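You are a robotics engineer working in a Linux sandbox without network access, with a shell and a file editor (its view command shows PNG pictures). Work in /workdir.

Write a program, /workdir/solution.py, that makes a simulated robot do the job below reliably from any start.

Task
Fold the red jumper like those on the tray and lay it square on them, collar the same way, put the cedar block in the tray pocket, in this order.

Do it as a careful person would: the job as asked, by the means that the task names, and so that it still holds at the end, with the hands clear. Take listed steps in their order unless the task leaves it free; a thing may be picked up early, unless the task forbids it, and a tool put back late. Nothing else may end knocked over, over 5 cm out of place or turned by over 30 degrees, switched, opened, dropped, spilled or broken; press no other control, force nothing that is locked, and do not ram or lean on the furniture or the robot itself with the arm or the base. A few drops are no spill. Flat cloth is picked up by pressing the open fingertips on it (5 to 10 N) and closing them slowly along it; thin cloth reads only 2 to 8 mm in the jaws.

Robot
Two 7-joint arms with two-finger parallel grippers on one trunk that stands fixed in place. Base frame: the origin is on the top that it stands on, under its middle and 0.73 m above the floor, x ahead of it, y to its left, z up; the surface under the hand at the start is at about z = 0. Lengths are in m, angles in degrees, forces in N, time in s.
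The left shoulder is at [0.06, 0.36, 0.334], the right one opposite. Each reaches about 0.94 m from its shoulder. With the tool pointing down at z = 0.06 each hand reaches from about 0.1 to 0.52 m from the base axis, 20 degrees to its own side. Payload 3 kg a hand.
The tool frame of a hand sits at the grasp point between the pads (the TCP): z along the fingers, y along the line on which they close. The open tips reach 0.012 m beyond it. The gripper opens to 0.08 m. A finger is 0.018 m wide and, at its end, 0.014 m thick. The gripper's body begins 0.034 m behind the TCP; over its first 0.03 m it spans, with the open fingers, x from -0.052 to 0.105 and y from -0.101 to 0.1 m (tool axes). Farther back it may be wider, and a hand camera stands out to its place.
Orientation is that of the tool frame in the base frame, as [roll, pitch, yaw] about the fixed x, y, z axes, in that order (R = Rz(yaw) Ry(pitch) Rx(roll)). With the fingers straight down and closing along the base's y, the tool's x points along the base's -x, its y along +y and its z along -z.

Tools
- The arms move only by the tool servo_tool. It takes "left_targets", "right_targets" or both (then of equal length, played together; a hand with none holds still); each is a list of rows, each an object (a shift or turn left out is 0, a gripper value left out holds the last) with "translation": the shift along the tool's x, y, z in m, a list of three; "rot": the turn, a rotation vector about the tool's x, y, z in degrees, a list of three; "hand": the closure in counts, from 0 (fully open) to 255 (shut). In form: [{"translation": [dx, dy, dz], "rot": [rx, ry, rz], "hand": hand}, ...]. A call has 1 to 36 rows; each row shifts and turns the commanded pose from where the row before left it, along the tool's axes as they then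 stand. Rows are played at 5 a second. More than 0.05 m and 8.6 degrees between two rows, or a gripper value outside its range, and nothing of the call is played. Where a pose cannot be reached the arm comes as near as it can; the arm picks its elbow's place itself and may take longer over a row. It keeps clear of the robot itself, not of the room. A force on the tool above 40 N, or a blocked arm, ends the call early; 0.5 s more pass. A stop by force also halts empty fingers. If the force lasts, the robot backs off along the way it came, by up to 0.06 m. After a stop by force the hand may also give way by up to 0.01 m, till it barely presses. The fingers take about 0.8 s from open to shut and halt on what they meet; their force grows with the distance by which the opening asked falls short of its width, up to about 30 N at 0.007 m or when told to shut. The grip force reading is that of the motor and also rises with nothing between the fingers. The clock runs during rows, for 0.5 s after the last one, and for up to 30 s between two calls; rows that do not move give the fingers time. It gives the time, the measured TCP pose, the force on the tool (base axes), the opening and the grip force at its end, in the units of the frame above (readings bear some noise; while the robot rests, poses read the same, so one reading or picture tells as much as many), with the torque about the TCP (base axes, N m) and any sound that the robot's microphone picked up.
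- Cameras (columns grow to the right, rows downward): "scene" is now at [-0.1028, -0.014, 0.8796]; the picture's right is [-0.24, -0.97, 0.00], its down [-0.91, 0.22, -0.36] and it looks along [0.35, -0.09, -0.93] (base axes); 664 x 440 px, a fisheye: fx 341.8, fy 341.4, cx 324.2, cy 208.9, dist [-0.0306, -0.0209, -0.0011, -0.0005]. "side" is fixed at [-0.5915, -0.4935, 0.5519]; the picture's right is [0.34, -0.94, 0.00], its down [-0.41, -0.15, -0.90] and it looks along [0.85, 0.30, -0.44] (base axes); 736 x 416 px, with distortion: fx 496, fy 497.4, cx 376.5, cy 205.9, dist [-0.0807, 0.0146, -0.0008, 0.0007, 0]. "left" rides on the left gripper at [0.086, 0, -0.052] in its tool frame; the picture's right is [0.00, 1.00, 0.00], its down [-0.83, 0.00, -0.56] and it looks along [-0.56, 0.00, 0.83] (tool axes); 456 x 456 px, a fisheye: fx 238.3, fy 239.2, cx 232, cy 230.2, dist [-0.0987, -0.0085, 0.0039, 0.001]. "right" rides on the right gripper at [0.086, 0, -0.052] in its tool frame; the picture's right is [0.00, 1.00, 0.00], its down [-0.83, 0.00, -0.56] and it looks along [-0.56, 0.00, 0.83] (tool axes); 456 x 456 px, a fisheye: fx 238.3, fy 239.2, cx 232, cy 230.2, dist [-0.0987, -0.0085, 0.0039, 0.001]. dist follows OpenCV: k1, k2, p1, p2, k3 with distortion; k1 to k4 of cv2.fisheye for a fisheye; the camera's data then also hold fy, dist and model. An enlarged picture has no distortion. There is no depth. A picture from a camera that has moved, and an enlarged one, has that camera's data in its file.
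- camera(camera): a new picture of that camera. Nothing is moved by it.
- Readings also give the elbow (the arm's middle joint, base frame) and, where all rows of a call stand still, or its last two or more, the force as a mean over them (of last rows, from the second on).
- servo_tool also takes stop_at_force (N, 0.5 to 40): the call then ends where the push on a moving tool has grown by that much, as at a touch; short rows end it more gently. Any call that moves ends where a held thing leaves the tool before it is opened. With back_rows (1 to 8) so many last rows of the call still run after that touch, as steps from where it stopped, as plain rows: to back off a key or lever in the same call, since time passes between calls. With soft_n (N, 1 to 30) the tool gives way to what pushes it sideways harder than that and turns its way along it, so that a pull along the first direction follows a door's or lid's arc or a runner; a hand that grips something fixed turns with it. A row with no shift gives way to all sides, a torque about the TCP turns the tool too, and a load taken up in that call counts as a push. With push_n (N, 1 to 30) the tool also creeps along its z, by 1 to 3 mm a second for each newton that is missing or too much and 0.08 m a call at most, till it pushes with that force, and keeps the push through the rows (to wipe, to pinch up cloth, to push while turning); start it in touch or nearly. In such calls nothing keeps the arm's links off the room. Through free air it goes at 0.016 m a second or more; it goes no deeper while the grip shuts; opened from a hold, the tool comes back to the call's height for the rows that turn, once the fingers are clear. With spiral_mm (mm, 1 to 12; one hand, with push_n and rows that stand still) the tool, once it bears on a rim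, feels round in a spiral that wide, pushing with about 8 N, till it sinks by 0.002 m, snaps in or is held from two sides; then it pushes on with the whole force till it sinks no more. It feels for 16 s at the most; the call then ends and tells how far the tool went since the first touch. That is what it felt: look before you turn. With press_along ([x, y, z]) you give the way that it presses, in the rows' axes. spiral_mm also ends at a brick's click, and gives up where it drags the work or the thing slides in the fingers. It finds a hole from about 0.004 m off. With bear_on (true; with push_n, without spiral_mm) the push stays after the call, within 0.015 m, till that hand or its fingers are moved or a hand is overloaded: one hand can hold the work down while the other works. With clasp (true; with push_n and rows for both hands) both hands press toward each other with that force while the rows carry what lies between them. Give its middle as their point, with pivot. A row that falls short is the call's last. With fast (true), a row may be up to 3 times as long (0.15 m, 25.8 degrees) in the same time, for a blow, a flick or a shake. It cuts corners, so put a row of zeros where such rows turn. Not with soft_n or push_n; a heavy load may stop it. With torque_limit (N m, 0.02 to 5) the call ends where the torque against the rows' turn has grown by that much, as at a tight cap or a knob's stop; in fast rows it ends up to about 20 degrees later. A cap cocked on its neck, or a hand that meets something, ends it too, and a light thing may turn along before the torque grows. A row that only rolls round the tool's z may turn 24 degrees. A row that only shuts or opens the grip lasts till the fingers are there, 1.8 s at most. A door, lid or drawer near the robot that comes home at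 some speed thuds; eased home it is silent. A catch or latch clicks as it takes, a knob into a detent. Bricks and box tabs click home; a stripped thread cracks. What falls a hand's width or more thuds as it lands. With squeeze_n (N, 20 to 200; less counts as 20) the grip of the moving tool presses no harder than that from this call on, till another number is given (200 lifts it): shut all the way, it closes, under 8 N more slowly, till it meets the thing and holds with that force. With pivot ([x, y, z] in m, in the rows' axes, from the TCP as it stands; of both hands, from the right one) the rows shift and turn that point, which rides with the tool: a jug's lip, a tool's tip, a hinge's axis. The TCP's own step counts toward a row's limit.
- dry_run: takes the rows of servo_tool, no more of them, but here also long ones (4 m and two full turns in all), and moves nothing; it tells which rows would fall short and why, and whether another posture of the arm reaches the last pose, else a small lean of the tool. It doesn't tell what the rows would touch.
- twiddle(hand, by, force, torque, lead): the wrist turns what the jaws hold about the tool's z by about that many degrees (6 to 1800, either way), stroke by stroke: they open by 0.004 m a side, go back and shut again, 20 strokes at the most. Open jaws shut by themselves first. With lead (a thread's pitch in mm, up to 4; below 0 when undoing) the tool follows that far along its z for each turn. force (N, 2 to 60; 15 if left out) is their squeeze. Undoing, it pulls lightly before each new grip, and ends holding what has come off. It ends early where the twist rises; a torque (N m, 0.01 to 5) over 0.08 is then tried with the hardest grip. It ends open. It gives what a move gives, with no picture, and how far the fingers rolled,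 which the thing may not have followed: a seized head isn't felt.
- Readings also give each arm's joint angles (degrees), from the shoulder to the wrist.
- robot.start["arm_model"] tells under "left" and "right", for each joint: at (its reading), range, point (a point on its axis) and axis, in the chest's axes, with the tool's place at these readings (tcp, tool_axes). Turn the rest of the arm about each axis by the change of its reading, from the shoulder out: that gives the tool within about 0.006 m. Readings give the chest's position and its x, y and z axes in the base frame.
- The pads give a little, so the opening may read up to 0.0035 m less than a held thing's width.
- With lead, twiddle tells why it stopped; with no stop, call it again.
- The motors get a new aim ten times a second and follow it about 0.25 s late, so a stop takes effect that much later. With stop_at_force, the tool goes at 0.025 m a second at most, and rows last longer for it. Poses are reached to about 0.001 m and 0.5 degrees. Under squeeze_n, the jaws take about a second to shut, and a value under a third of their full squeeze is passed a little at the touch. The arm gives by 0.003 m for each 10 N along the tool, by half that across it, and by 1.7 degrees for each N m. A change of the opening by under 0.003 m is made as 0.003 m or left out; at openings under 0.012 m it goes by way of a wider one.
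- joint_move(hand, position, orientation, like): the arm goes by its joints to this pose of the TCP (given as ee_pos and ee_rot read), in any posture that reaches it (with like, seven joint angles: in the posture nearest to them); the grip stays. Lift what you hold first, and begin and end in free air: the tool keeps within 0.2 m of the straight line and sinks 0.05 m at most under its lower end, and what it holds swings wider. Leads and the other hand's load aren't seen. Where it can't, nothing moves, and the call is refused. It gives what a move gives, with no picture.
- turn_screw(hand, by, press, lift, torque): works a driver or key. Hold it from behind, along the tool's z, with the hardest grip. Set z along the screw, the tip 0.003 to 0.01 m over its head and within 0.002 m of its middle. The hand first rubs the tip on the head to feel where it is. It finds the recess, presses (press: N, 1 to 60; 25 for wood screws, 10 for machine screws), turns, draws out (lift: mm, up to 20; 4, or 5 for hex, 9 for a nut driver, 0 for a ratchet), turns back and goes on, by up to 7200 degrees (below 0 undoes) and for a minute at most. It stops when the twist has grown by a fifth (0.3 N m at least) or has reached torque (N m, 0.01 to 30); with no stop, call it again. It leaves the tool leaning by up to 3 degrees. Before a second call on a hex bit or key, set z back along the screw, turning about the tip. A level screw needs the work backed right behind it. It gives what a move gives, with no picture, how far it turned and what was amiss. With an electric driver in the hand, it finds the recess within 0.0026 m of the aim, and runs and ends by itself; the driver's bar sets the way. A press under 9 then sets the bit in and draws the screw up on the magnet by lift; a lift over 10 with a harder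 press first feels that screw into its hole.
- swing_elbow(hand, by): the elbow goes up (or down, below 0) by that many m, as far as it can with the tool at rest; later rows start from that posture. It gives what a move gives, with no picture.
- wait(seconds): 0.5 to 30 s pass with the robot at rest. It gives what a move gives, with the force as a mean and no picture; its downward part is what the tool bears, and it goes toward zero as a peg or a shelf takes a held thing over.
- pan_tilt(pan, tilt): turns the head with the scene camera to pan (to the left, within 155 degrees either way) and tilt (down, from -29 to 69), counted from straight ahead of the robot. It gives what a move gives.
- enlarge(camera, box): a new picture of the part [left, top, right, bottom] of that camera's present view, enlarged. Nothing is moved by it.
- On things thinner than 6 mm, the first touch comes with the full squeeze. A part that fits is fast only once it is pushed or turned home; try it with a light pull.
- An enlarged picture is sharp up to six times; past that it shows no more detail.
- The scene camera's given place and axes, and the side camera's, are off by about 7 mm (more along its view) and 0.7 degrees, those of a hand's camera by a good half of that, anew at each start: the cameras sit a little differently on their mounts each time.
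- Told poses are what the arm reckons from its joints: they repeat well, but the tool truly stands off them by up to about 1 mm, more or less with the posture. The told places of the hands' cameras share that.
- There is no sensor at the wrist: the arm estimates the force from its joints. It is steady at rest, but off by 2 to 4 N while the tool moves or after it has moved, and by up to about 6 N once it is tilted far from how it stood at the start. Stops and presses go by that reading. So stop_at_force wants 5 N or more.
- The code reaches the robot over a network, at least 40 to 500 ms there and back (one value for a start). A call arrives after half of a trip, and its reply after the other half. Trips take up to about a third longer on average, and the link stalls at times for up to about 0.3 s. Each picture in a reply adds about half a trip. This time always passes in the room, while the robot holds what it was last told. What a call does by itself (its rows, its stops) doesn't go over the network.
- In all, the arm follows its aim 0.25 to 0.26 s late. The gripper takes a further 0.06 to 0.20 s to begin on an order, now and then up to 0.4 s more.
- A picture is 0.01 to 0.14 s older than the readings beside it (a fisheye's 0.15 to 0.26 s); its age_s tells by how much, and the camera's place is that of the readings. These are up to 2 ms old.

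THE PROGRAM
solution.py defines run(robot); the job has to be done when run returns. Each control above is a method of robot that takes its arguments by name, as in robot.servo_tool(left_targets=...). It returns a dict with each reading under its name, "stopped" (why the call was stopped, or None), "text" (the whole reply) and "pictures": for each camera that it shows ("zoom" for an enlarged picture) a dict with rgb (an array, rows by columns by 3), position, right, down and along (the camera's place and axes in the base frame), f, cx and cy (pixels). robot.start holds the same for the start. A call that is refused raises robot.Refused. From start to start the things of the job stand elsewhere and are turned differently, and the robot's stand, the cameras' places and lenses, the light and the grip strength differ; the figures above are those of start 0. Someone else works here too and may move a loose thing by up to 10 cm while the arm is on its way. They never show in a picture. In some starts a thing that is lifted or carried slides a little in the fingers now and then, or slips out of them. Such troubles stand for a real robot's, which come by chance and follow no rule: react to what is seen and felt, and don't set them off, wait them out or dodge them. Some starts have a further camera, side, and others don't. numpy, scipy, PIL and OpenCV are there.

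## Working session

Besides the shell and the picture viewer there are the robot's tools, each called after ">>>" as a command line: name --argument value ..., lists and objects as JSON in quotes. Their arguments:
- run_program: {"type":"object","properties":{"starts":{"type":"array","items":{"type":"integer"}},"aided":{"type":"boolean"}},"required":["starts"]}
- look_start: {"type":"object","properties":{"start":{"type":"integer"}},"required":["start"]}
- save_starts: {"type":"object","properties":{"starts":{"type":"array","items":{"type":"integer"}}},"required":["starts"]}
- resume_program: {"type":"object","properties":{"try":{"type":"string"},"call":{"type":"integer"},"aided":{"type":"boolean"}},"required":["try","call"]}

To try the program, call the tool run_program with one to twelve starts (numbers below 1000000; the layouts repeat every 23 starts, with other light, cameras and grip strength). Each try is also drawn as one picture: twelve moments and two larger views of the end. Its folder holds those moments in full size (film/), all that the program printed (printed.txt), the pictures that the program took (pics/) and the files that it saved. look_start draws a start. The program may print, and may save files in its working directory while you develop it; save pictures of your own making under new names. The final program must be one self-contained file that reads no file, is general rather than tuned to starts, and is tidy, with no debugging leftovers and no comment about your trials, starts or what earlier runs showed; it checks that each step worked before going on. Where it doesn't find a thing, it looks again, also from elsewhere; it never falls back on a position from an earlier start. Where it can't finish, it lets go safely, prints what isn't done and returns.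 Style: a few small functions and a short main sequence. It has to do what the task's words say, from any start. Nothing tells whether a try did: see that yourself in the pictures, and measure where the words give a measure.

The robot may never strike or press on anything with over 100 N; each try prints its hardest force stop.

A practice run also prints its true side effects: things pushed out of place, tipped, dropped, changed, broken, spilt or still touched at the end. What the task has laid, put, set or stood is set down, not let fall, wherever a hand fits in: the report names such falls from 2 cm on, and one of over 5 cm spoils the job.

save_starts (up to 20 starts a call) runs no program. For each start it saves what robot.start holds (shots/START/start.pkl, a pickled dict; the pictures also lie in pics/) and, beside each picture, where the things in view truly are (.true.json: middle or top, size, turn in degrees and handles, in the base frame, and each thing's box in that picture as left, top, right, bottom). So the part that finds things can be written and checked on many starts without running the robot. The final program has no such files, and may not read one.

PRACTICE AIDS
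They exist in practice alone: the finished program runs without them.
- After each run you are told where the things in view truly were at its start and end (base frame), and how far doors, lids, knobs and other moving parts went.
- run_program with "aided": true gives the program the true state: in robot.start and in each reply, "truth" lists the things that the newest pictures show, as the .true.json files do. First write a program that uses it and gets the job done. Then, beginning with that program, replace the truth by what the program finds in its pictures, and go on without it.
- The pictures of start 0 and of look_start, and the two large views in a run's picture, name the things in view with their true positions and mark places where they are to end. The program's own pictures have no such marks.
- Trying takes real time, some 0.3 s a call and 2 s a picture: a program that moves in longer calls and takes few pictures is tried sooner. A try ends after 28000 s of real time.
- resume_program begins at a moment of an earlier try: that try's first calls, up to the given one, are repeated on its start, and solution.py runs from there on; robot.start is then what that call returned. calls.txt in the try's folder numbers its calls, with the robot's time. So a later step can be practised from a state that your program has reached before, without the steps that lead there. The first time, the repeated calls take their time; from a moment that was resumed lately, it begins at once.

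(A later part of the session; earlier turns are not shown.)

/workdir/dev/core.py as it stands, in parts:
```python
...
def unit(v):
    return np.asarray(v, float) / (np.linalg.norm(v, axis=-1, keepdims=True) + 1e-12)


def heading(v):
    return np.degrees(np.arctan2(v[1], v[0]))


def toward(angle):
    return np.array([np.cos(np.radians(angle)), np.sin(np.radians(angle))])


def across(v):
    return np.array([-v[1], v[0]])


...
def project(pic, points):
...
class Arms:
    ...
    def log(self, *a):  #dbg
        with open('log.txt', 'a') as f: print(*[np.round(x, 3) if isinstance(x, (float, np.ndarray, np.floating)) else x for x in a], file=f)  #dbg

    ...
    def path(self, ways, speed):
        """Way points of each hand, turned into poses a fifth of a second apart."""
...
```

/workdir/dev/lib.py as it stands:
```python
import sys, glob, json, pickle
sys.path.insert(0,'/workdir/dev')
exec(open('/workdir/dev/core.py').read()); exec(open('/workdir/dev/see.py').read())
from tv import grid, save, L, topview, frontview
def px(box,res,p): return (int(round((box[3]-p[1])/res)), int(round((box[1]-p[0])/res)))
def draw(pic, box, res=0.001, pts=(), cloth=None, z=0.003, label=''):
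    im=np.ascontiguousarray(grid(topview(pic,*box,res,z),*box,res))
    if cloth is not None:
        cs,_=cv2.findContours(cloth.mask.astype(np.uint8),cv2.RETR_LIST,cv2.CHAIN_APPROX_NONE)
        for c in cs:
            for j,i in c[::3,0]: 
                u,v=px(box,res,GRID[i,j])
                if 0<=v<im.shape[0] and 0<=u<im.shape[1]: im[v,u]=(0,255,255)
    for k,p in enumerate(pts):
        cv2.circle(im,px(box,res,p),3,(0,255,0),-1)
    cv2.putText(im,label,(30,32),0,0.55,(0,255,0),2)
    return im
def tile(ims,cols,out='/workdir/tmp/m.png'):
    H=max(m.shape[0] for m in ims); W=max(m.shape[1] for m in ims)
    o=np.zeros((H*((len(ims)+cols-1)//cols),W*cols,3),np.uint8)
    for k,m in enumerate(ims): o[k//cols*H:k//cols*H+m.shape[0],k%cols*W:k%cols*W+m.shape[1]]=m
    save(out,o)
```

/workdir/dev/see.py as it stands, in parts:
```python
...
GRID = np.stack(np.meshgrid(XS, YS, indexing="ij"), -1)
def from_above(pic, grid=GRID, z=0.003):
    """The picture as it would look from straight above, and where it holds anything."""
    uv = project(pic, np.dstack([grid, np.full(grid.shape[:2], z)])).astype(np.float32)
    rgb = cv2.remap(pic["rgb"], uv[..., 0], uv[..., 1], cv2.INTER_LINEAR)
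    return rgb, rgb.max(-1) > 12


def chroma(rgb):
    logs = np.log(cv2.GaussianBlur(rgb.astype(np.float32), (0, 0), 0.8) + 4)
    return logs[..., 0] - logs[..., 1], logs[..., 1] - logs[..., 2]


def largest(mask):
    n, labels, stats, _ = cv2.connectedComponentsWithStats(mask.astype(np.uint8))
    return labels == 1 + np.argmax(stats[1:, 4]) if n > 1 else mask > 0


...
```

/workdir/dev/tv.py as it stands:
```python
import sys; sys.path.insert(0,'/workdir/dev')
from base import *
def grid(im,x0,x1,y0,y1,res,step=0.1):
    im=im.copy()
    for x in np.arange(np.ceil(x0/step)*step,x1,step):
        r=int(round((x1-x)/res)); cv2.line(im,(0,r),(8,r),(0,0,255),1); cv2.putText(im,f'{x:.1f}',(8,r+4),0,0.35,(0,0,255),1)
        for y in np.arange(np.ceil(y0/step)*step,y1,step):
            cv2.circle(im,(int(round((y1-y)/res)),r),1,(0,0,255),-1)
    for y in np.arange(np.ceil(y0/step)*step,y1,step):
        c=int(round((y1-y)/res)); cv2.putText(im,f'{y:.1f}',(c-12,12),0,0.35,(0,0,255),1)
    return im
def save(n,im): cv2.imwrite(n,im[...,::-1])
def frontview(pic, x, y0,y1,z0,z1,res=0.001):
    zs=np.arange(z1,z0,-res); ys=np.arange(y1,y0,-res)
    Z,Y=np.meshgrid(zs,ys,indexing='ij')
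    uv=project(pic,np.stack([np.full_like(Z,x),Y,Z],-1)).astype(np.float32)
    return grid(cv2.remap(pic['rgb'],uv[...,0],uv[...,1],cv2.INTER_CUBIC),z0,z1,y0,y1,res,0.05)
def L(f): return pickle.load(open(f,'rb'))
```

View /workdir/tmp/m.png

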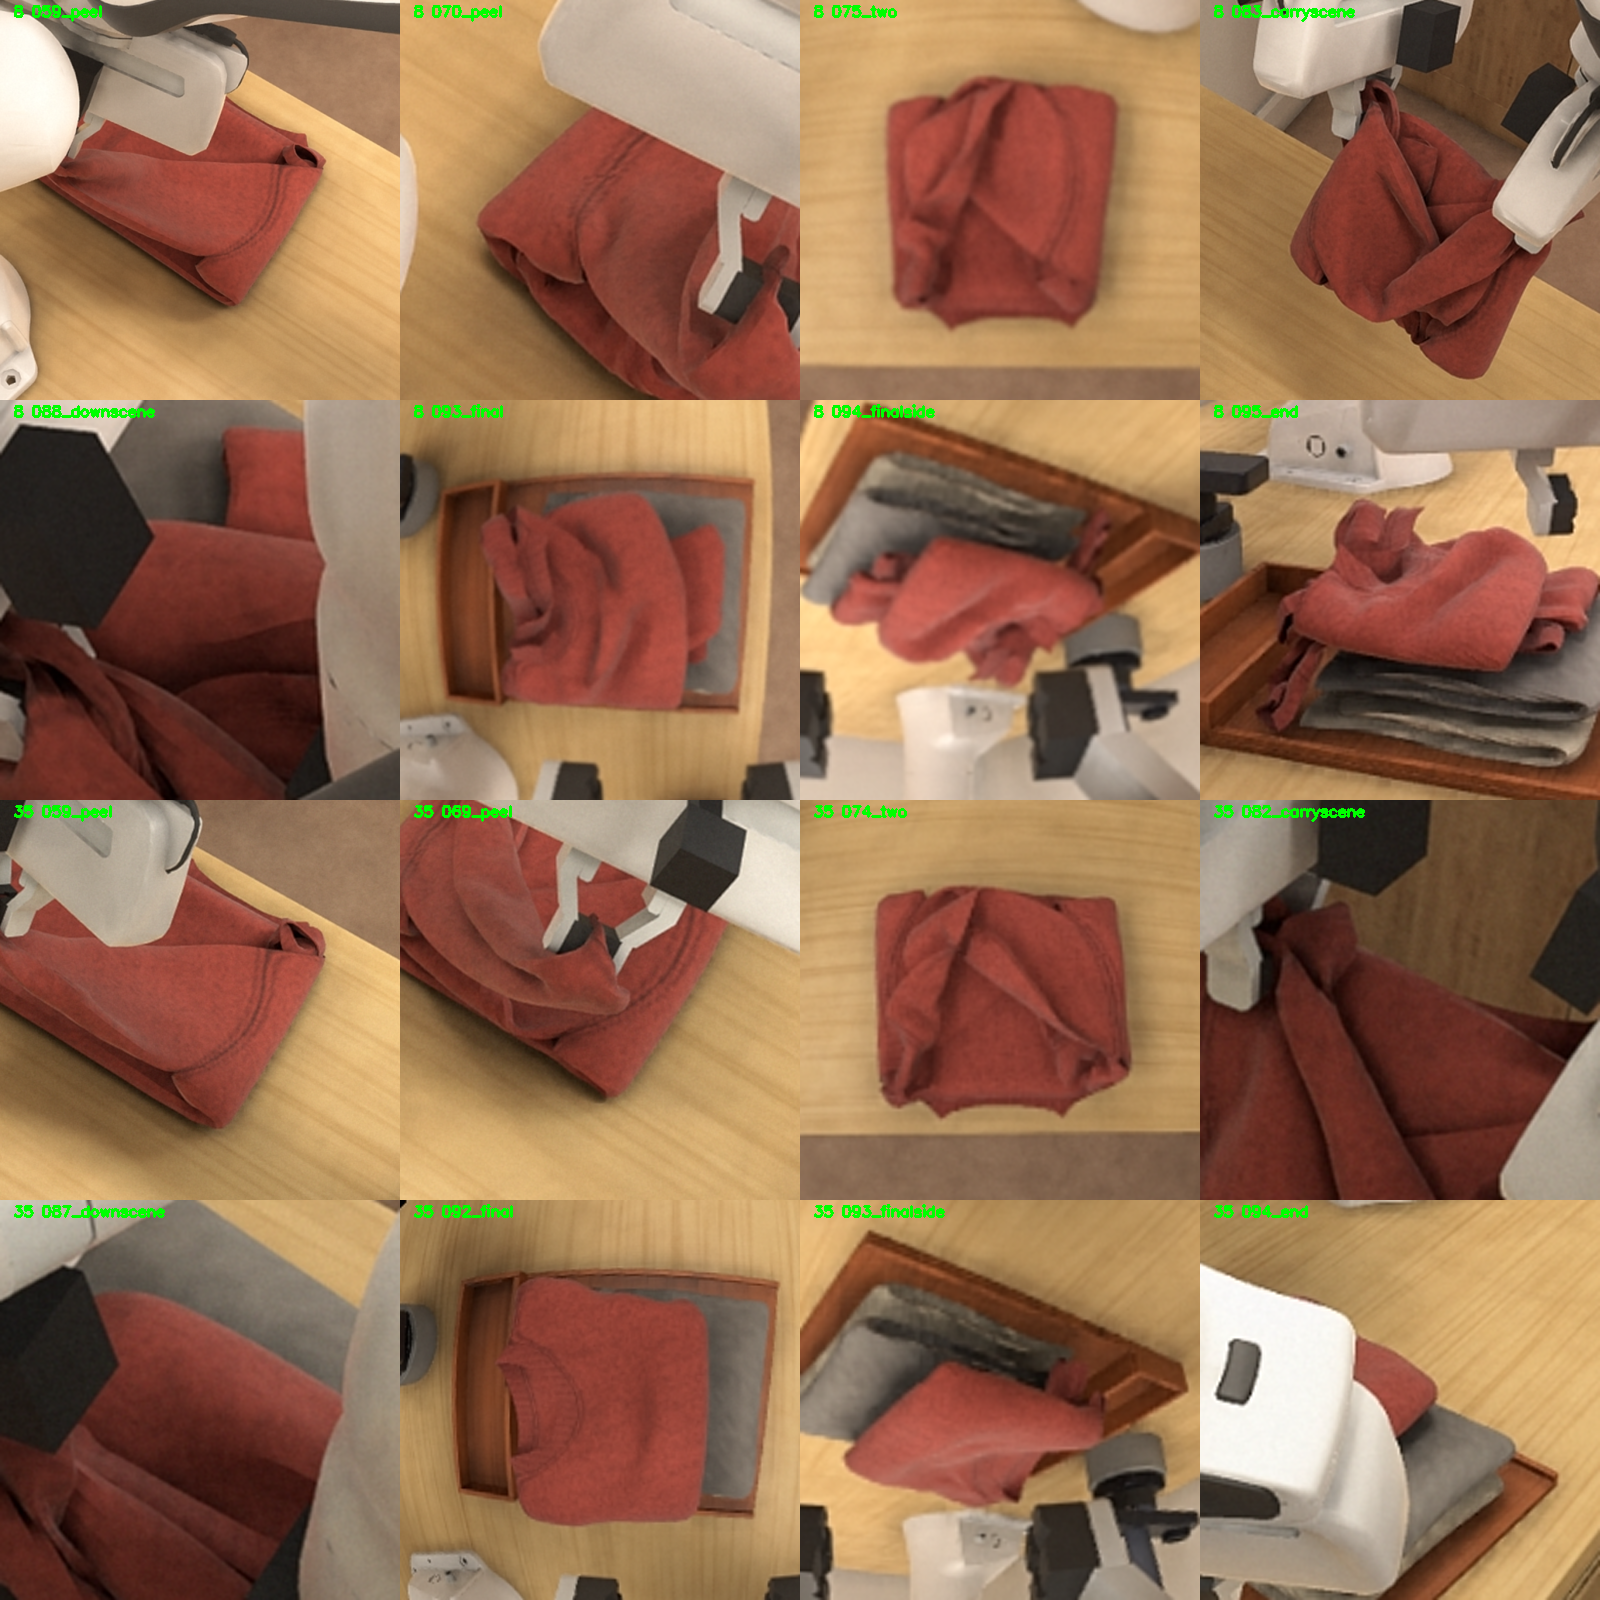

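```bash
cd /workdir && for s in 50 26 62 5; do echo "== $s"; grep -v "^Trace\|^  File\|^    ~\|^    [a-z]*(.*" runs/020_start$s/log.txt | tail -22 | head -19 | cut -c1-170; done; python -c "
import pickle;m=pickle.load(open('shots/0/start.pkl','rb'))['arm_model'];print(m['left']['range'])"
```

```text
== 50
[66] servo_tool real 3 sim 158.6  
    near [0.539 0.632 0.109] [-109.   13.   34.] F [-2.7, 0.4, 0.7] w 0.0302 q [-14, 21, -16, 131, -88, 17, -54] elb [0.24 0.43 0.6 ] 
[67] servo_tool real 3 sim 159.8  
    near [0.539 0.632 0.019] [-109.   13.   34.] F [-2.4, 0.3, 0.8] w 0.0502 q [-14, 35, -16, 123, -105, 16, -32] elb [0.29 0.44 0.55] 
[68] servo_tool real 6 sim 161.7  
    near [0.54  0.634 0.016] [-109.   13.   34.] F [-3.9, 3.3, 4.7] w 0.0504 q [-14, 36, -16, 123, -105, 16, -33] elb [0.29 0.44 0.54] 
[69] servo_tool real 5 sim 163.1 stopped in row 2 (right hand): the force on the tool passed its limit at 40 N (the readings are from after the 
    near [0.539 0.634 0.016] [-109.   13.   34.] F [-3.5, 2.2, 1.0] w 0.0204 q [-15, 36, -16, 123, -104, 16, -34] elb [0.29 0.44 0.54] 
[70] servo_tool real 43 sim 168.7  
    near [0.539 0.634 0.016] [-109.   13.   34.] F [-2.9, 1.0, 0.4] w 0.0038 q [-15, 36, -16, 123, -104, 16, -34] elb [0.29 0.44 0.54] 
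[71] servo_tool real 41 sim 173.4  
    near [0.577 0.203 0.189] [-59.  45. -14.] F [-1.8, 0.1, -1.0] w 0.0036 q [17, 14, 0, 152, 0, -33, -43] elb [0.21 0.31 0.62] 
    T [[0.618, 0.298, 0.018], [0.579, 0.202, 0.189], [0.469, 0.311, 0.033], [0.481, 0.246, 0.039]] [0.386, 0.256, 0.002] 0.23 0.209
[73] servo_tool real 7 sim 174.6  ['right hand out of reach, approached as far as the arm can: row 1 (row 1: joint 6 at its end (1 is at the shoulder); short by 0.021 m a
    near [0.577 0.203 0.189] [-37.  51. -11.] F [-1.8, 0.1, -1.0] w 0.0036 q [17, 14, 0, 152, 0, -33, -42] elb [0.21 0.31 0.62] 
SHORT 0.169
TROUBLE Traceback (most recent call last):
    b.move({h: way}, speed=0.12); b.tr()
    self.check(self.play(rows), ways)
== 26
    near [0.392 0.347 0.116] [-91.  -1. -10.] F [1.4, -0.1, -1.3] w 0.0306 q [-5, -7, 8, 166, 28, 24, -114] elb [0.1  0.35 0.66] 
    far [0.389 0.139 0.116] [89.  0. 10.] F [0.0, -1.8, -0.1] w 0.0303 q [70, 25, -13, 122, 24, 26, -51] elb [ 0.15 -0.17  0.59] 
[50] joint_move real 2 sim 99.9  
    far [ 0.42 -0.12  0.22] [90.  0. 30.] F [1.6, -0.4, 0.1] w 0.0303 q [66, -16, -37, 156, 39, 27, -95] elb [ 0.1  -0.4   0.66] 
[51] joint_move real 4 sim 103.7  
    near [0.422 0.243 0.342] [  0. -20.  -0.] F [0.7, -0.7, -1.5] w 0.0306 q [22, -18, -6, 134, 4, 83, 15] elb [0.05 0.38 0.66] 
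    T [[0.265, -0.096, 0.082], [0.241, 0.6, 0.003], [0.369, 0.411, 0.001], [0.37, 0.087, 0.001]] [0.419, 0.249, 0.002] 0.55 0.087
survey [0.241 0.245] turn -0.818 length 0.162 0.166 wide 0.255 neck [0.006 0.178] caps [ 0.167  0.126 -0.157  0.131]
cuff far [ 0.239 -0.158] [-0.227  0.974] 0
[53] joint_move real 3 sim 106.8  
    near [0.359 0.68  0.22 ] [0. 0. 0.] F [1.3, 0.7, 0.6] w 0.0306 q [-46, -9, -1, 147, 0, 42, -47] elb [0.08 0.38 0.66] 
[54] joint_move real 3 sim 109.2  
    far [ 0.239 -0.158  0.109] [103.   0. -22.] F [0.3, -1.3, 0.8] w 0.0303 q [95, -11, -44, 166, -31, 45, -24] elb [ 0.12 -0.36  0.66] 
[55] servo_tool real 7 sim 110.6 stopped in row 4 (right hand): the force on the tool passed its limit at 40 N (the readings are from after the 
    far [ 0.239 -0.157  0.046] [103.   4. -18.] F [-1.8, -2.0, 1.9] w 0.0503 q [96, 8, -42, 167, -21, 24, -29] elb [ 0.1  -0.25  0.64] 
SHORT 0.028
TROUBLE ^^^^^^^^^^^^^^^^^^^^^^^^^^^^^^^^^^^^^
    b.move({h: [p] for h, p in spots.items()}, opening=width)
    self.check(self.play(rows), ways)
== 62
[21] servo_tool real 19 sim 51.1  
    far [0.47  0.169 0.042] [105.  -0.   0.] F [-0.5, -0.3, 6.6] w 0.0502 q [50, 45, 2, 97, -2, 38, -52] elb [ 0.24 -0.14  0.5 ] 
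[22] servo_tool real 16 sim 52.9  
    far [0.47  0.17  0.043] [105.  -0.   0.] F [-0.8, -2.1, 7.6] w 0.0 q [50, 45, 2, 97, -2, 38, -52] elb [ 0.24 -0.14  0.5 ] 
MISSED ['far']
[23] servo_tool real 13 sim 54.6  
    far [0.469 0.169 0.045] [105.   0.   0.] F [-0.8, -2.0, -0.6] w 0.0497 q [50, 44, 2, 98, -2, 38, -51] elb [ 0.24 -0.14  0.5 ] 
[24] servo_tool real 10 sim 55.9 stopped in row 2 (left hand): the force on the tool passed its limit at 45 N (the readings are from after the  
    far [0.471 0.171 0.042] [105.   0.   0.] F [0.1, -0.1, 1.9] w 0.0497 q [50, 45, 3, 96, -2, 40, -52] elb [ 0.24 -0.14  0.5 ] 
SHORT 0.023
[25] servo_tool real 20 sim 58.6  
    far [0.471 0.171 0.042] [105.  -1.  -0.] F [-0.8, 0.6, 6.1] w 0.0499 q [50, 45, 3, 96, -2, 39, -52] elb [ 0.24 -0.14  0.5 ] 
[26] servo_tool real 17 sim 60.8  
    far [0.471 0.171 0.043] [105.  -1.  -0.] F [-1.3, -3.0, 7.6] w 0.0 q [50, 45, 3, 97, -2, 39, -52] elb [ 0.24 -0.14  0.5 ] 
MISSED ['far']
[27] servo_tool real 8 sim 62.0  
    far [0.47  0.169 0.046] [105.   0.   0.] F [0.5, -2.3, -0.2] w 0.0497 q [50, 44, 2, 97, -3, 39, -51] elb [ 0.24 -0.14  0.5 ] 
TROUBLE Traceback (most recent call last):
    f = spread(b)
== 5
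    far [0.298 0.186 0.021] [91. -0. 12.] F [0.7, 1.3, 7.0] w 0.0354 q [78, 38, -9, 119, 37, 16, -55] elb [ 0.13 -0.11  0.53] 
[41] servo_tool real 67 sim 99.4  
    near [0.292 0.397 0.017] [-69. -13.  32.] F [2.0, 0.6, 5.5] w 0.0037 q [30, 16, -26, 166, -58, 29, -6] elb [0.21 0.31 0.62] 
    far [0.298 0.186 0.021] [91. -0. 12.] F [0.3, -0.2, 6.4] w 0.0 q [78, 38, -9, 119, 37, 16, -55] elb [ 0.13 -0.11  0.53] 
MISSED ['far']
[42] servo_tool real 11 sim 100.5  
    far [0.297 0.186 0.046] [91. -0. 12.] F [1.3, 0.6, -1.4] w 0.036 q [78, 34, -9, 122, 37, 15, -55] elb [ 0.12 -0.12  0.55] 
[43] servo_tool real 11 sim 101.6 stopped in row 2 (left hand): the force on the tool passed its limit at 40 N (the readings are from after the  
    far [0.297 0.186 0.029] [91. -0. 12.] F [0.9, -0.3, -0.5] w 0.036 q [77, 36, -8, 120, 37, 14, -55] elb [ 0.13 -0.12  0.54] 
SHORT 0.01
[44] servo_tool real 27 sim 104.1  
    far [0.297 0.188 0.023] [91. -0. 12.] F [0.4, 1.4, 4.5] w 0.036 q [77, 38, -8, 119, 36, 15, -54] elb [ 0.13 -0.11  0.53] 
[45] servo_tool real 17 sim 105.7  
    far [0.297 0.188 0.023] [91. -0. 12.] F [0.2, 2.1, 4.7] w 0.0 q [77, 38, -8, 119, 36, 15, -54] elb [ 0.13 -0.11  0.53] 
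MISSED ['far']
[46] servo_tool real 12 sim 106.7  
    far [0.297 0.186 0.047] [91. -0. 12.] F [-0.6, 0.7, -1.3] w 0.036 q [77, 34, -8, 122, 36, 15, -54] elb [ 0.12 -0.12  0.55] 
TROUBLE Traceback (most recent call last):
    level_hem(b, f, length)
[[-164.0, 164.0], [-99.0, 99.0], [-164.0, 164.0], [6.0, 174.0], [-164.0, 164.0], [-33.0, 179.0], [-209.0, 119.0]]
```

```bash
cd /workdir && python - <<'EOF'
exec(open('/workdir/dev/lib.py').read())
for s in (35,8,33):
    for f in sorted(glob.glob(f'runs/020_start{s}/*.pkl')):
        if any(t in f for t in ('two','carryscene','over','downscene','final.')):
            t=L(f)['truth']; print(s,os.path.basename(f),{k:(np.round(v,3).tolist() if isinstance(v,np.ndarray) else v) for k,v in t.items() if k not in ('name','box','own_corners')})
for s in range(23):
    fs=glob.glob(f'shots/{s}/pics/*.true.json')
    th={}
    for f in fs:
        j=json.load(open(f))
        for x in (j if isinstance(j,list) else j.get('things',[])): th[x['name']]=x
    if 'tray pocket' not in th: print(s,'none'); continue
    side=1 if s in (2,3,6,8,12,15,17,19) else -1
    t=th['tray pocket']; top=np.array(t['top'][:2])*(1,side); way=toward(t['yaw']*side+90); way*=np.sign(way[0]*(0.26-top[0]))
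    c=-way; cx=np.sign(c[0]); sd=across(c)*cx; cen=top+0.121*way
    cs=[cen+0.115*sd+k*0.16*c*cx for k in (1,-1)]
    print(s,'AB'[side>0],'pile',(top+0.179*way).round(3),'head',round(heading(c)),'front corner',cs[0].round(3),'rear',cs[1].round(3))
EOF
```

```text
35 074_two.pkl {'centre': [0.35, 0.245, 0.017], 'corners': [[0.436, 0.157, 0.014], [0.423, 0.338, 0.015], [0.276, 0.332, 0.017], [0.275, 0.157, 0.014]], 'top_z': 0.053, 'lies_open': 0.23, 'neck': [0.444, 0.248, 0.002]}
35 082_carryscene.pkl {'centre': [0.339, 0.245, 0.23], 'corners': [[0.381, 0.164, 0.273], [0.367, 0.348, 0.284], [0.298, 0.324, 0.183], [0.305, 0.16, 0.171]], 'top_z': 0.307, 'lies_open': 0.13, 'neck': [0.389, 0.254, 0.264]}
35 084_over.pkl {'centre': [0.399, -0.087, 0.186], 'corners': [[0.429, -0.171, 0.236], [0.422, 0.017, 0.232], [0.371, -0.005, 0.133], [0.367, -0.17, 0.124]], 'top_z': 0.265, 'lies_open': 0.12, 'neck': [0.443, -0.082, 0.23]}
35 087_downscene.pkl {'centre': [0.283, -0.082, 0.079], 'corners': [[0.345, -0.011, 0.076], [0.258, 0.028, 0.103], [0.244, -0.172, 0.085], [0.338, -0.173, 0.068]], 'top_z': 0.13, 'lies_open': 0.14, 'neck': [0.295, -0.071, 0.09]}
35 092_final.pkl {'centre': [0.272, -0.086, 0.071], 'corners': [[0.347, -0.011, 0.075], [0.2, 0.017, 0.068], [0.203, -0.178, 0.06], [0.341, -0.173, 0.064]], 'top_z': 0.099, 'lies_open': 0.21, 'neck': [0.198, -0.083, 0.07]}
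8 075_two.pkl {'centre': [0.279, 0.242, 0.018], 'corners': [[0.366, 0.169, 0.019], [0.384, 0.302, 0.002], [0.204, 0.326, 0.028], [0.21, 0.159, 0.01]], 'top_z': 0.053, 'lies_open': 0.21, 'neck': [0.377, 0.254, 0.002]}
8 083_carryscene.pkl {'centre': [0.265, 0.236, 0.23], 'corners': [[0.307, 0.15, 0.279], [0.306, 0.319, 0.285], [0.222, 0.319, 0.19], [0.223, 0.167, 0.177]], 'top_z': 0.307, 'lies_open': 0.12, 'neck': [0.302, 0.252, 0.249]}
8 085_over.pkl {'centre': [0.373, -0.136, 0.166], 'corners': [[0.41, -0.061, 0.22], [0.346, -0.05, 0.124], [0.316, -0.176, 0.068], [0.4, -0.22, 0.242]], 'top_z': 0.269, 'lies_open': 0.11, 'neck': [0.411, -0.115, 0.212]}
8 088_downscene.pkl {'centre': [0.269, -0.136, 0.078], 'corners': [[0.352, -0.072, 0.066], [0.236, -0.038, 0.113], [0.228, -0.212, 0.083], [0.325, -0.215, 0.075]], 'top_z': 0.128, 'lies_open': 0.16, 'neck': [0.255, -0.12, 0.089]}
8 093_final.pkl {'centre': [0.26, -0.14, 0.072], 'corners': [[0.326, -0.215, 0.074], [0.352, -0.071, 0.066], [0.177, -0.061, 0.087], [0.162, -0.21, 0.011]], 'top_z': 0.116, 'lies_open': 0.2, 'neck': [0.235, -0.13, 0.099]}
33 074_two.pkl {'centre': [0.409, 0.25, 0.02], 'corners': [[0.309, 0.161, 0.002], [0.313, 0.336, 0.023], [0.479, 0.34, 0.01], [0.479, 0.162, 0.016]], 'top_z': 0.063, 'lies_open': 0.22, 'neck': [0.321, 0.256, 0.002]}
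33 082_carryscene.pkl {'centre': [0.423, 0.248, 0.229], 'corners': [[0.381, 0.337, 0.258], [0.47, 0.328, 0.188], [0.464, 0.165, 0.181], [0.381, 0.165, 0.254]], 'top_z': 0.299, 'lies_open': 0.14, 'neck': [0.369, 0.25, 0.256]}
33 084_over.pkl {'centre': [0.12, -0.033, 0.173], 'corners': [[0.051, -0.093, 0.219], [0.132, 0.066, 0.211], [0.189, 0.018, 0.131], [0.106, -0.132, 0.124]], 'top_z': 0.247, 'lies_open': 0.13, 'neck': [0.076, -0.015, 0.219]}
33 087_downscene.pkl {'centre': [0.231, -0.089, 0.077], 'corners': [[0.142, -0.158, 0.064], [0.243, 0.006, 0.072], [0.298, -0.031, 0.066], [0.215, -0.182, 0.078]], 'top_z': 0.123, 'lies_open': 0.13, 'neck': [0.217, -0.084, 0.093]}
0 A pile [ 0.205 -0.045] head 21 front corner [0.367 0.14 ] rear [0.068 0.026]
1 A pile [ 0.19  -0.094] head 0 front corner [0.408 0.021] rear [0.088 0.021]
2 B pile [ 0.319 -0.04 ] head -174 front corner [0.408 0.085] rear [0.09  0.051]
3 B pile [ 0.298 -0.054] head 173 front corner [0.413 0.048] rear [0.095 0.087]
4 A pile [ 0.212 -0.057] head -1 front corner [0.432 0.054] rear [0.112 0.06 ]
5 A pile [0.204 0.021] head 3 front corner [0.416 0.147] rear [0.096 0.13 ]
6 B pile [ 0.33  -0.045] head 176 front corner [0.439 0.062] rear [0.12  0.084]
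7 A pile [0.189 0.008] head 2 front corner [0.403 0.13 ] rear [0.083 0.119]
8 B pile [ 0.291 -0.131] head 178 front corner [ 0.397 -0.02 ] rear [ 0.077 -0.009]
9 A pile [ 0.171 -0.009] head 1 front corner [0.387 0.11 ] rear [0.067 0.104]
10 A pile [ 0.204 -0.068] head -26 front corner [ 0.45 -0.06] rear [0.163 0.081]
11 A pile [ 0.21  -0.106] head 20 front corner [0.375 0.076] rear [ 0.075 -0.033]
12 B pile [ 0.312 -0.081] head 175 front corner [0.424 0.025] rear [0.105 0.053]
13 A pile [0.206 0.041] head -7 front corner [0.437 0.128] rear [0.119 0.167]
14 A pile [0.221 0.061] head -12 front corner [0.458 0.128] rear [0.145 0.195]
15 B pile [ 0.315 -0.057] head -170 front corner [0.396 0.074] rear [0.081 0.018]
16 A pile [0.213 0.083] head -12 front corner [0.45 0.15] rear [0.137 0.217]
17 B pile [ 0.336 -0.042] head 178 front corner [0.442 0.069] rear [0.122 0.08 ]
18 A pile [ 0.201 -0.09 ] head -21 front corner [ 0.446 -0.061] rear [0.147 0.054]
19 B pile [ 0.29  -0.045] head 177 front corner [0.398 0.064] rear [0.078 0.081]
20 A pile [ 0.194 -0.104] head 15 front corner [0.375 0.063] rear [ 0.066 -0.02 ]
21 A pile [0.203 0.007] head -13 front corner [0.441 0.07 ] rear [0.129 0.142]
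22 A pile [ 0.201 -0.034] head 3 front corner [0.413 0.092] rear [0.093 0.075]
```

```bash
cd /workdir && cat > dev/t_hang.py <<'EOF'
exec(open('/workdir/dev/lib.py').read())
def num(d): return int(d.split('start')[-1].split('_')[0])
def red(rgb):
    a,b=chroma(rgb); return (a>0.62)&(b<0.25)&(a-b>0.5)
def extent(pic, top, band=(0.2,0.3)):
    ray=unit(top[:2]-pic['position'][:2]); side=across(ray)
    s=np.arange(-0.15,0.15,0.002); zs=np.arange(*band,0.01)
    P=np.array([[[*(top[:2]+k*side),top[2]-z] for k in s] for z in zs])
    uv=project(pic,P).astype(np.float32)
    m=cv2.remap(red(pic['rgb']).astype(np.uint8),uv[...,0],uv[...,1],cv2.INTER_NEAREST)>0
    m=largest(m); c=m.any(0)
    return (side, s[c].min(), s[c].max()) if c.any() else (side,0,0)
for run in sys.argv[1].split(','):
  for d in sorted(glob.glob(f'runs/{run}_*'),key=lambda d:(num(d)%23 in (2,3,6,8,12,15,17,19),num(d))):
    for f in sorted(glob.glob(d+'/*_hang.pkl')):
        p=L(f); t=p['truth']; oc=t['own_corners']; top=oc[np.argmax(oc[:2,2])]
        cap=oc[2+np.argmax(oc[2:,2])]; lo=oc[2+np.argmin(oc[2:,2])]
        out=f'{run} {"AB"[num(d)%23 in (2,3,6,8,12,15,17,19)]} {num(d):3d} cap {heading(cap-top):5.0f} r {np.linalg.norm((cap-top)[:2]):.3f} neck {heading(t["neck"]-top):5.0f} low {heading(lo-top):5.0f} '
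        sd,a,b=extent(p,top); out+=f'far {a:.3f} {b:.3f} mid {(a+b)/2:.3f} true {(cap-top)[:2]@sd:.3f}'
        n=int(os.path.basename(f)[:3]); g=glob.glob(d+f'/{n+1:03d}_hangscene.pkl')
        if g:
            sd2,a2,b2=extent(L(g[0]),top); v=np.linalg.solve([sd,sd2],[(a+b)/2,(a2+b2)/2]); out+=f' | scene {(a2+b2)/2:.3f} true {(cap-top)[:2]@sd2:.3f} est {heading(v):.0f}'
        print(out)
EOF
sed -i 's/^import sys, glob/import os, sys, glob/' dev/lib.py; python dev/t_hang.py 017,020; FULL=1 python dev/raw.py 020 hangscene 300 6
```

```text
017 A   0 cap    12 r 0.050 neck   -45 low   -91 far -0.072 0.004 mid -0.034 true -0.048
017 A   0 cap    25 r 0.052 neck   -33 low   -77 far -0.074 0.014 mid -0.030 true -0.045
017 A   5 cap   -34 r 0.090 neck   -10 low  -147 far -0.086 0.022 mid -0.032 true -0.079
017 A  24 cap   -69 r 0.102 neck   -57 low    17 far -0.020 0.022 mid 0.001 true -0.044
017 A  24 cap   -24 r 0.102 neck   -17 low    49 far -0.102 0.010 mid -0.046 true -0.095
017 A  28 cap   -75 r 0.101 neck   -48 low     5 far -0.032 0.018 mid -0.007 true -0.033
017 A  28 cap   -47 r 0.105 neck   -24 low    25 far -0.060 0.012 mid -0.024 true -0.076
017 A  33 cap   -27 r 0.083 neck    11 low  -146 far -0.074 0.024 mid -0.025 true -0.077
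017 A  33 cap   -56 r 0.081 neck   -17 low  -168 far -0.056 0.038 mid -0.009 true -0.052
017 A  50 cap    10 r 0.065 neck    67 low  -108 far -0.060 0.024 mid -0.018 true -0.063
017 A  50 cap  -111 r 0.079 neck   -69 low   138 far -0.006 0.050 mid 0.022 true 0.020
017 A  62 cap   -40 r 0.074 neck    14 low   169 far -0.020 0.026 mid 0.003 true -0.061
017 A  62 cap   -61 r 0.071 neck    -2 low   154 far -0.006 0.018 mid 0.006 true -0.040
017 B   2 cap  -146 r 0.096 neck  -148 low   109 far 0.036 0.080 mid 0.058 true 0.072
017 B   2 cap  -166 r 0.095 neck  -166 low    93 far -0.012 0.090 mid 0.039 true 0.089
017 B   8 cap  -163 r 0.091 neck  -164 low    80 far -0.024 0.086 mid 0.031 true 0.085
017 B  35 cap  -169 r 0.084 neck  -168 low    63 far -0.016 0.080 mid 0.032 true 0.080
017 B  52 cap  -162 r 0.089 neck  -157 low    80 far -0.020 0.086 mid 0.033 true 0.082
020 A   0 cap   -16 r 0.063 neck   -76 low   -89 far -0.062 0.016 mid -0.023 true -0.062 | scene -0.037 true -0.035 est -57
020 A   0 cap    23 r 0.060 neck   -55 low   -59 far -0.068 -0.008 mid -0.038 true -0.053
020 A   5 cap   -35 r 0.081 neck    13 low  -167 far -0.074 0.026 mid -0.024 true -0.070 | scene -0.048 true -0.065 est -65
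020 A  24 cap   -45 r 0.081 neck    -1 low   101 far -0.072 0.030 mid -0.021 true -0.062 | scene -0.024 true -0.070 est -45
020 A  33 cap   -37 r 0.059 neck    40 low  -170 far -0.048 0.024 mid -0.012 true -0.050 | scene -0.019 true -0.047 est -58
020 A  33 cap   -87 r 0.058 neck    -7 low   146 far -0.022 0.016 mid -0.003 true -0.009
020 A  50 cap  -178 r 0.053 neck   130 low   -91 far -0.030 0.018 mid -0.006 true 0.053 | scene 0.000 true 0.011 est 15
020 A  50 cap   -56 r 0.041 neck  -120 low    40 far -0.036 0.022 mid -0.007 true -0.026
020 A  62 cap   -41 r 0.062 neck    32 low   165 far -0.018 0.018 mid 0.000 true -0.050 | scene -0.029 true -0.054 est -95
020 B   2 cap  -176 r 0.088 neck  -174 low    64 far -0.022 0.080 mid 0.029 true 0.087 | scene 0.023 true 0.018 est 149
020 B   8 cap   180 r 0.078 neck   170 low    21 far -0.004 0.072 mid 0.034 true 0.078 | scene 0.009 true 0.022 est -179
020 B  26 cap  -160 r 0.082 neck  -167 low    52 far -0.030 0.074 mid 0.022 true 0.074 | scene -0.008 true -0.007 est -148
020 B  35 cap  -158 r 0.071 neck   156 low    28 far -0.030 0.066 mid 0.018 true 0.063 | scene -0.013 true -0.010 est -137
020 B  52 cap   164 r 0.078 neck   175 low    42 far -0.016 0.076 mid 0.030 true 0.077 | scene 0.011 true 0.041 est 174
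020 B  61 cap   114 r 0.043 neck   100 low  -169 far -0.006 0.036 mid 0.015 true 0.021 | scene -0.006 true 0.042 est -147
020 B  61 cap   162 r 0.036 neck   107 low  -141 far -0.034 0.034 mid 0.000 true 0.035
12
```

View /workdir/tmp/m.png

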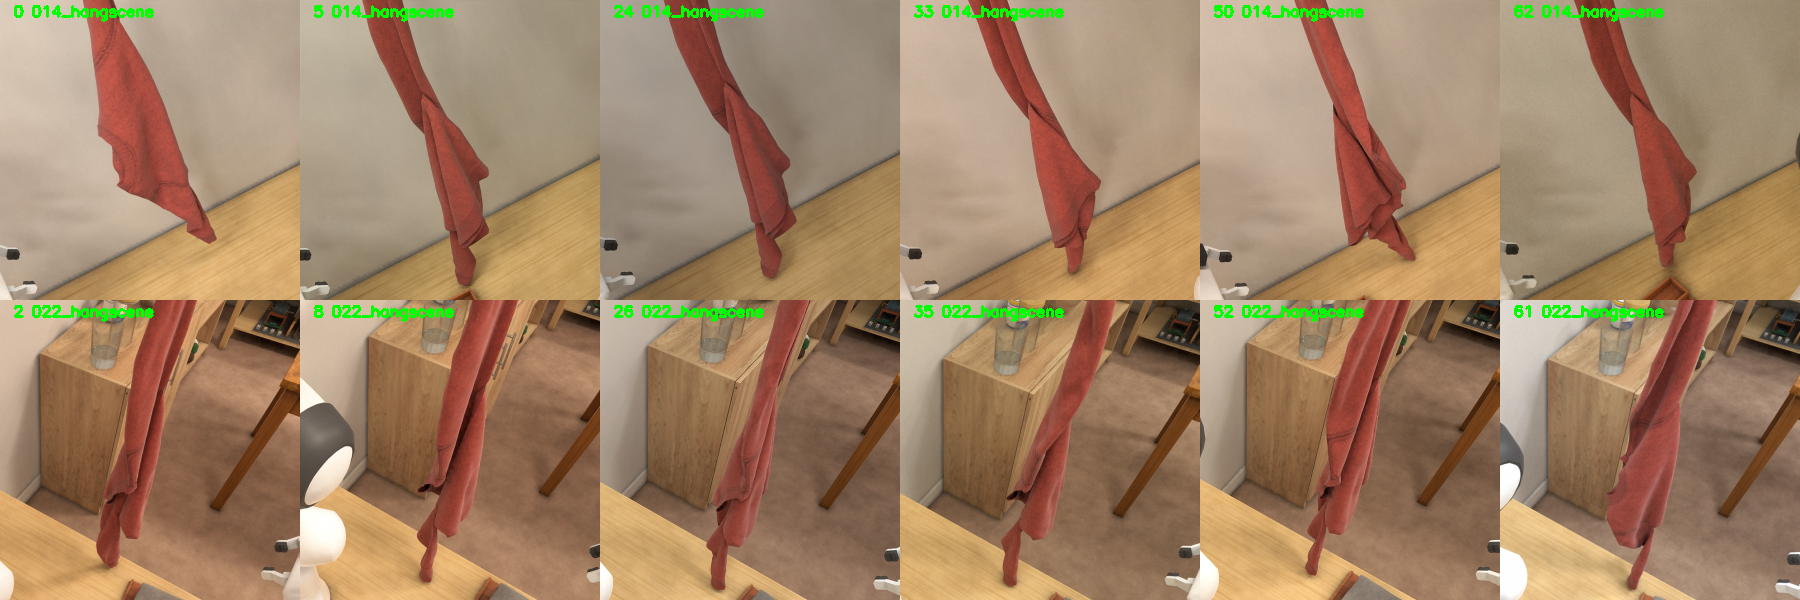

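```bash
cd /workdir && FULL=1 python dev/raw.py 011 tray,block 330 6; python - <<'EOF'
import pickle,json,glob
s=pickle.load(open('/workdir/shots/0/start.pkl','rb'));print(s.keys()); print({k:v for k,v in s['pictures']['left'].items() if k!='rgb'})
for k in range(23):
    th={}
    for f in glob.glob(f'/workdir/shots/{k}/pics/*.true.json'):
        j=json.load(open(f))
        for x in (j if isinstance(j,list) else j.get('things',[])): th[x['name']]=x
    print(k,th['cedar block']['centre'],th['cedar block']['yaw'],end=' | ')
print(th['cedar block'],th['tray pocket'])
EOF
```

```text
17
dict_keys(['stopped', 'text', 'time', 'left_ee_pos', 'left_ee_rot', 'left_force', 'left_wrist_torque', 'left_gripper_width', 'left_grasp_force', 'left_joint angles', 'left_elbow', 'right_ee_pos', 'right_ee_rot', 'right_force', 'right_wrist_torque', 'right_gripper_width', 'right_grasp_force', 'right_joint angles', 'right_elbow', 'chest position', 'chest axes', 'head pan, tilt', 'pictures', 'arm_model'])
{'position': array([ 0.4624, -0.1093,  0.3615]), 'right': array([ 7.e-04,  1.e+00, -0.e+00]), 'down': array([ 8.256e-01, -6.000e-04,  5.643e-01]), 'along': array([ 5.643e-01, -5.000e-04, -8.256e-01]), 'f': 238.3, 'cx': 232.0, 'cy': 230.2, 'fy': 239.2, 'dist': array([-0.0987, -0.0085,  0.0039,  0.001 ]), 'model': 'fisheye', 'age_s': 0.167}
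0 [0.006, -0.122, 0.011] 39.0 | 1 [0.013, -0.156, 0.011] 9.0 | 2 [0.408, 0.178, 0.011] -119.0 | 3 [0.371, 0.134, 0.011] 21.0 | 4 [0.0, -0.117, 0.011] -96.0 | 5 [0.004, -0.183, 0.011] 82.0 | 6 [0.404, 0.185, 0.011] 87.0 | 7 [-0.001, -0.14, 0.011] -92.0 | 8 [0.339, 0.055, 0.011] 35.0 | 9 [0.031, -0.15, 0.011] 177.0 | 10 [0.033, -0.135, 0.011] 132.0 | 11 [0.017, -0.133, 0.011] -87.0 | 12 [0.37, 0.164, 0.011] 79.0 | 13 [0.006, -0.107, 0.011] -84.0 | 14 [0.034, -0.174, 0.011] -56.0 | 15 [0.373, 0.129, 0.011] -94.0 | 16 [-0.004, -0.185, 0.011] 127.0 | 17 [0.378, 0.134, 0.011] -15.0 | 18 [0.013, -0.188, 0.011] -63.0 | 19 [0.376, 0.154, 0.011] 99.0 | 20 [0.015, -0.164, 0.011] -42.0 | 21 [-0.004, -0.186, 0.011] -44.0 | 22 [0.029, -0.136, 0.011] 151.0 | {'name': 'cedar block', 'centre': [0.029, -0.136, 0.011], 'size': [0.07, 0.032, 0.022], 'yaw': 151.0, 'tilt': 0, 'foot_top_z': [0.0, 0.022]} {'name': 'tray pocket', 'top': [0.38, 0.025, 0.006], 'size': [0.218, 0.065], 'yaw': -93.0}
```

View /workdir/tmp/m.png

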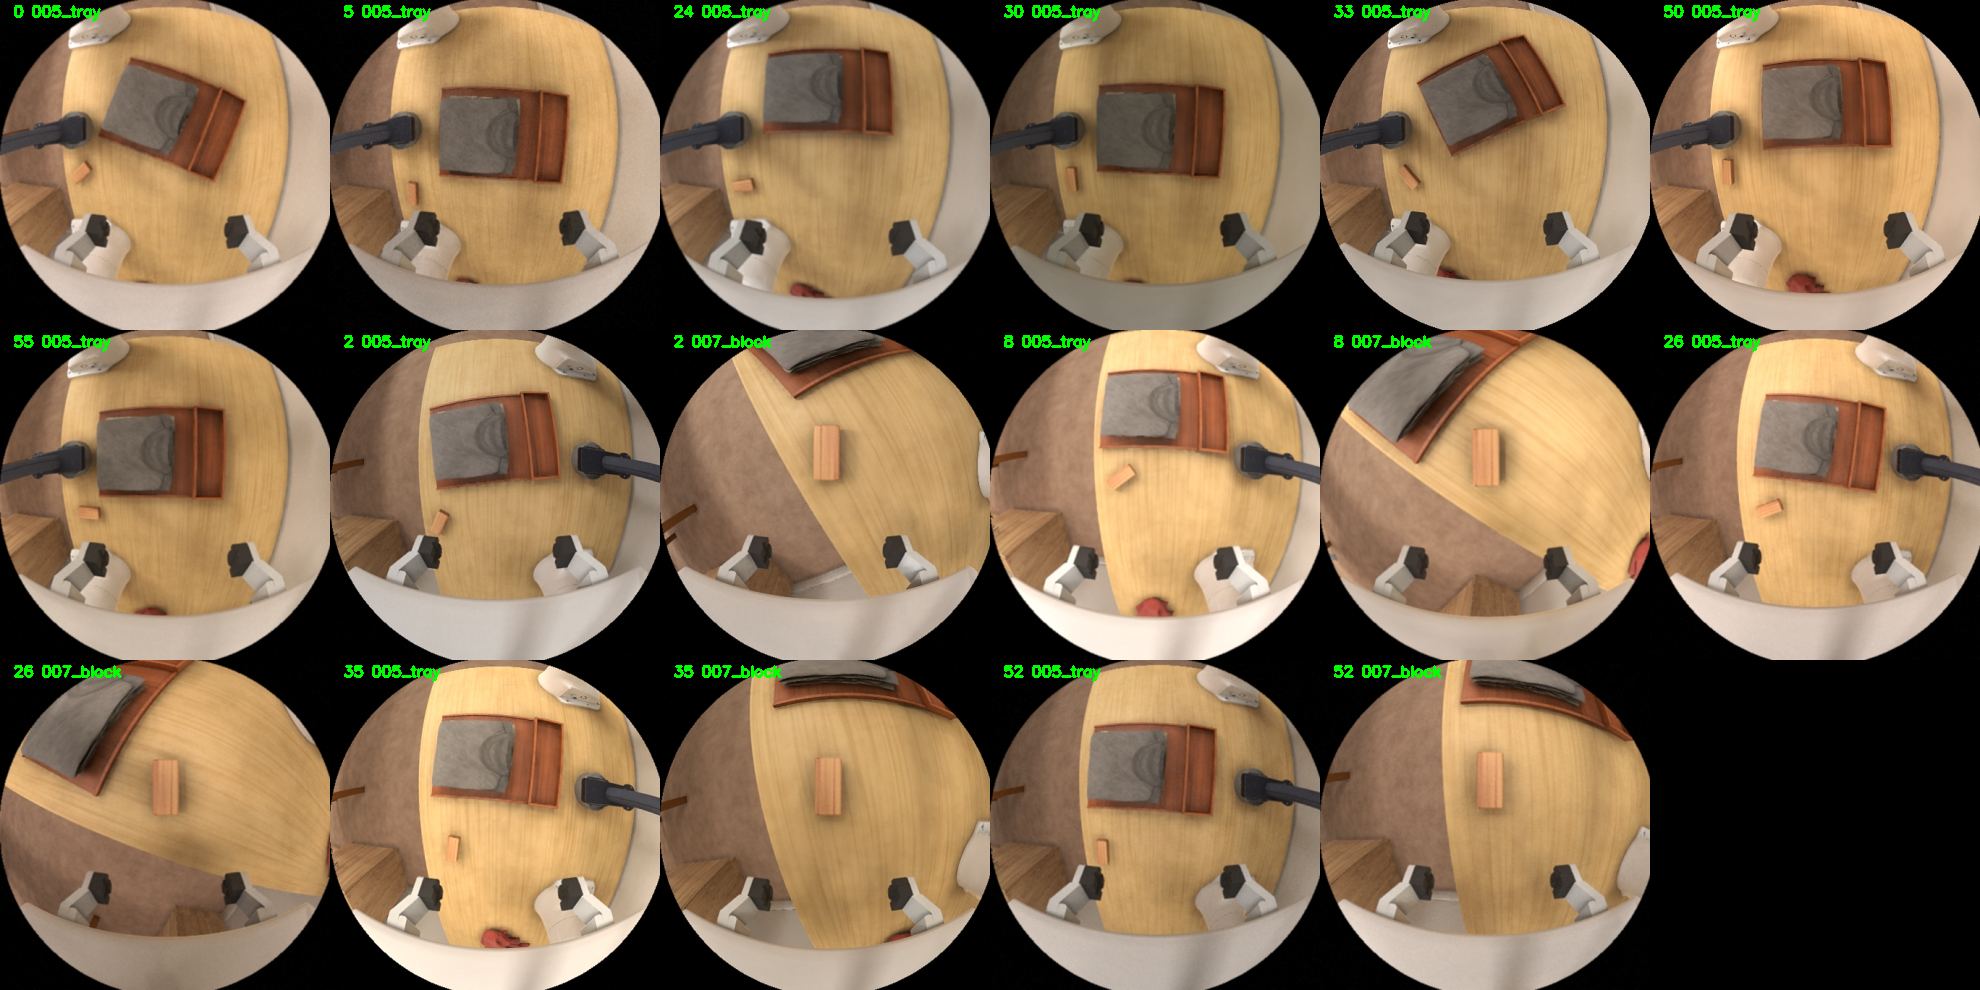

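```bash
cd /workdir && cat > dev/t_col.py <<'EOF'
exec(open('/workdir/dev/lib.py').read())
def truth(s):
    side=1 if s%23 in (2,3,6,8,12,15,17,19) else -1
    th={}
    for f in glob.glob(f'/workdir/shots/{s%23}/pics/*.true.json'):
        j=json.load(open(f))
        for x in (j if isinstance(j,list) else j.get('things',[])): th[x['name']]=x
    t=th['tray pocket']; top=np.array(t['top'][:2])*(1,side); way=toward(t['yaw']*side+90); way*=np.sign(way[0]*(0.26-top[0]))
    return dict(pocket=top,collar=-way,pile=top+0.179*way+0.0055*side*across(way),block=np.array(th['cedar block']['centre'][:2])*(1,side),yaw=th['cedar block']['yaw']*side)
if __name__=='__main__':
  for f in sorted(glob.glob('runs/011_*/*_tray.pkl')):
    s=int(f.split('start')[1].split('/')[0]); p=L(f); t=truth(s)
    def col(xy,z):
        rgb,_=from_above(p,z=z); a,b=chroma(rgb); m=np.linalg.norm(GRID-xy,axis=-1)<0.009
        return np.array([np.median(a[m]),np.median(b[m]),np.log(np.median(rgb[m][:,1]))])
    w=col(np.array([0.28,0.25]),0)
    print(s,'wood',w.round(2),'block',(col(t['block'],0.022)-w).round(2),'pile',(col(t['pile'],0.057)-w).round(2),'tray',(col(t['pocket']-0.06*t['collar'],0.006)-w).round(2),'pocket',(col(t['pocket'],0.006)-w).round(2),'out',(col(np.array([0.7,0.]),0)-w).round(2))
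EOF
python dev/t_col.py
```

```text
0 wood [0.24 0.43 5.06] block [ 0.12 -0.02 -0.05] pile [-0.12 -0.32 -0.46] tray [ 0.31 -0.03 -0.97] pocket [ 0.36  0.04 -0.77] out [-0.1  -0.29  0.1 ]
2 wood [0.22 0.4  5.02] block [ 0.1  -0.02 -0.05] pile [-0.13 -0.32 -0.3 ] tray [ 0.29 -0.06 -0.73] pocket [ 0.34  0.04 -0.63] out [ 0.05 -0.17 -0.64]
24 wood [0.21 0.4  4.96] block [ 0.12 -0.02 -0.02] pile [-0.14 -0.33 -0.44] tray [ 0.3  -0.02 -0.99] pocket [ 0.33  0.04 -0.82] out [-0.12 -0.28  0.08]
26 wood [0.24 0.42 5.17] block [ 0.11 -0.04 -0.02] pile [-0.13 -0.32 -0.3 ] tray [ 0.28 -0.06 -0.74] pocket [ 0.34  0.04 -0.65] out [ 0.04 -0.19 -0.52]
30 wood [0.22 0.48 4.84] block [ 0.14 -0.03 -0.16] pile [-0.13 -0.34 -0.49] tray [ 0.28 -0.06 -0.89] pocket [ 0.34  0.03 -0.79] out [-0.11 -0.29  0.09]
33 wood [0.23 0.43 4.92] block [ 0.11 -0.03  0.  ] pile [-0.13 -0.33 -0.45] tray [ 0.3  -0.02 -0.88] pocket [ 0.33  0.03 -0.72] out [-0.12 -0.29  0.2 ]
35 wood [0.24 0.44 5.23] block [ 0.1  -0.04 -0.04] pile [-0.14 -0.32 -0.29] tray [ 0.26 -0.09 -0.67] pocket [ 0.32  0.01 -0.67] out [ 0.03 -0.18 -0.54]
5 wood [0.24 0.44 4.97] block [ 0.14 -0.02 -0.08] pile [-0.13 -0.33 -0.4 ] tray [ 0.31 -0.03 -0.88] pocket [ 0.34  0.04 -0.67] out [-0.11 -0.3   0.18]
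50 wood [0.26 0.45 5.06] block [ 0.11 -0.02 -0.07] pile [-0.12 -0.32 -0.42] tray [ 0.32 -0.   -0.92] pocket [ 0.36  0.05 -0.79] out [-0.11 -0.29  0.11]
52 wood [0.23 0.43 5.  ] block [ 0.12 -0.04 -0.01] pile [-0.13 -0.33 -0.28] tray [ 0.26 -0.11 -0.75] pocket [ 0.32  0.   -0.6 ] out [ 0.03 -0.2  -0.54]
55 wood [0.25 0.46 4.94] block [ 0.11 -0.03  0.04] pile [-0.13 -0.33 -0.38] tray [ 0.3  -0.06 -0.95] pocket [ 0.36  0.05 -0.74] out [-0.11 -0.29  0.12]
8 wood [0.22 0.39 5.28] block [ 0.07 -0.04 -0.04] pile [-0.12 -0.31 -0.31] tray [ 0.28 -0.07 -0.68] pocket [ 0.33  0.04 -0.63] out [ 0.05 -0.17 -0.59]
```

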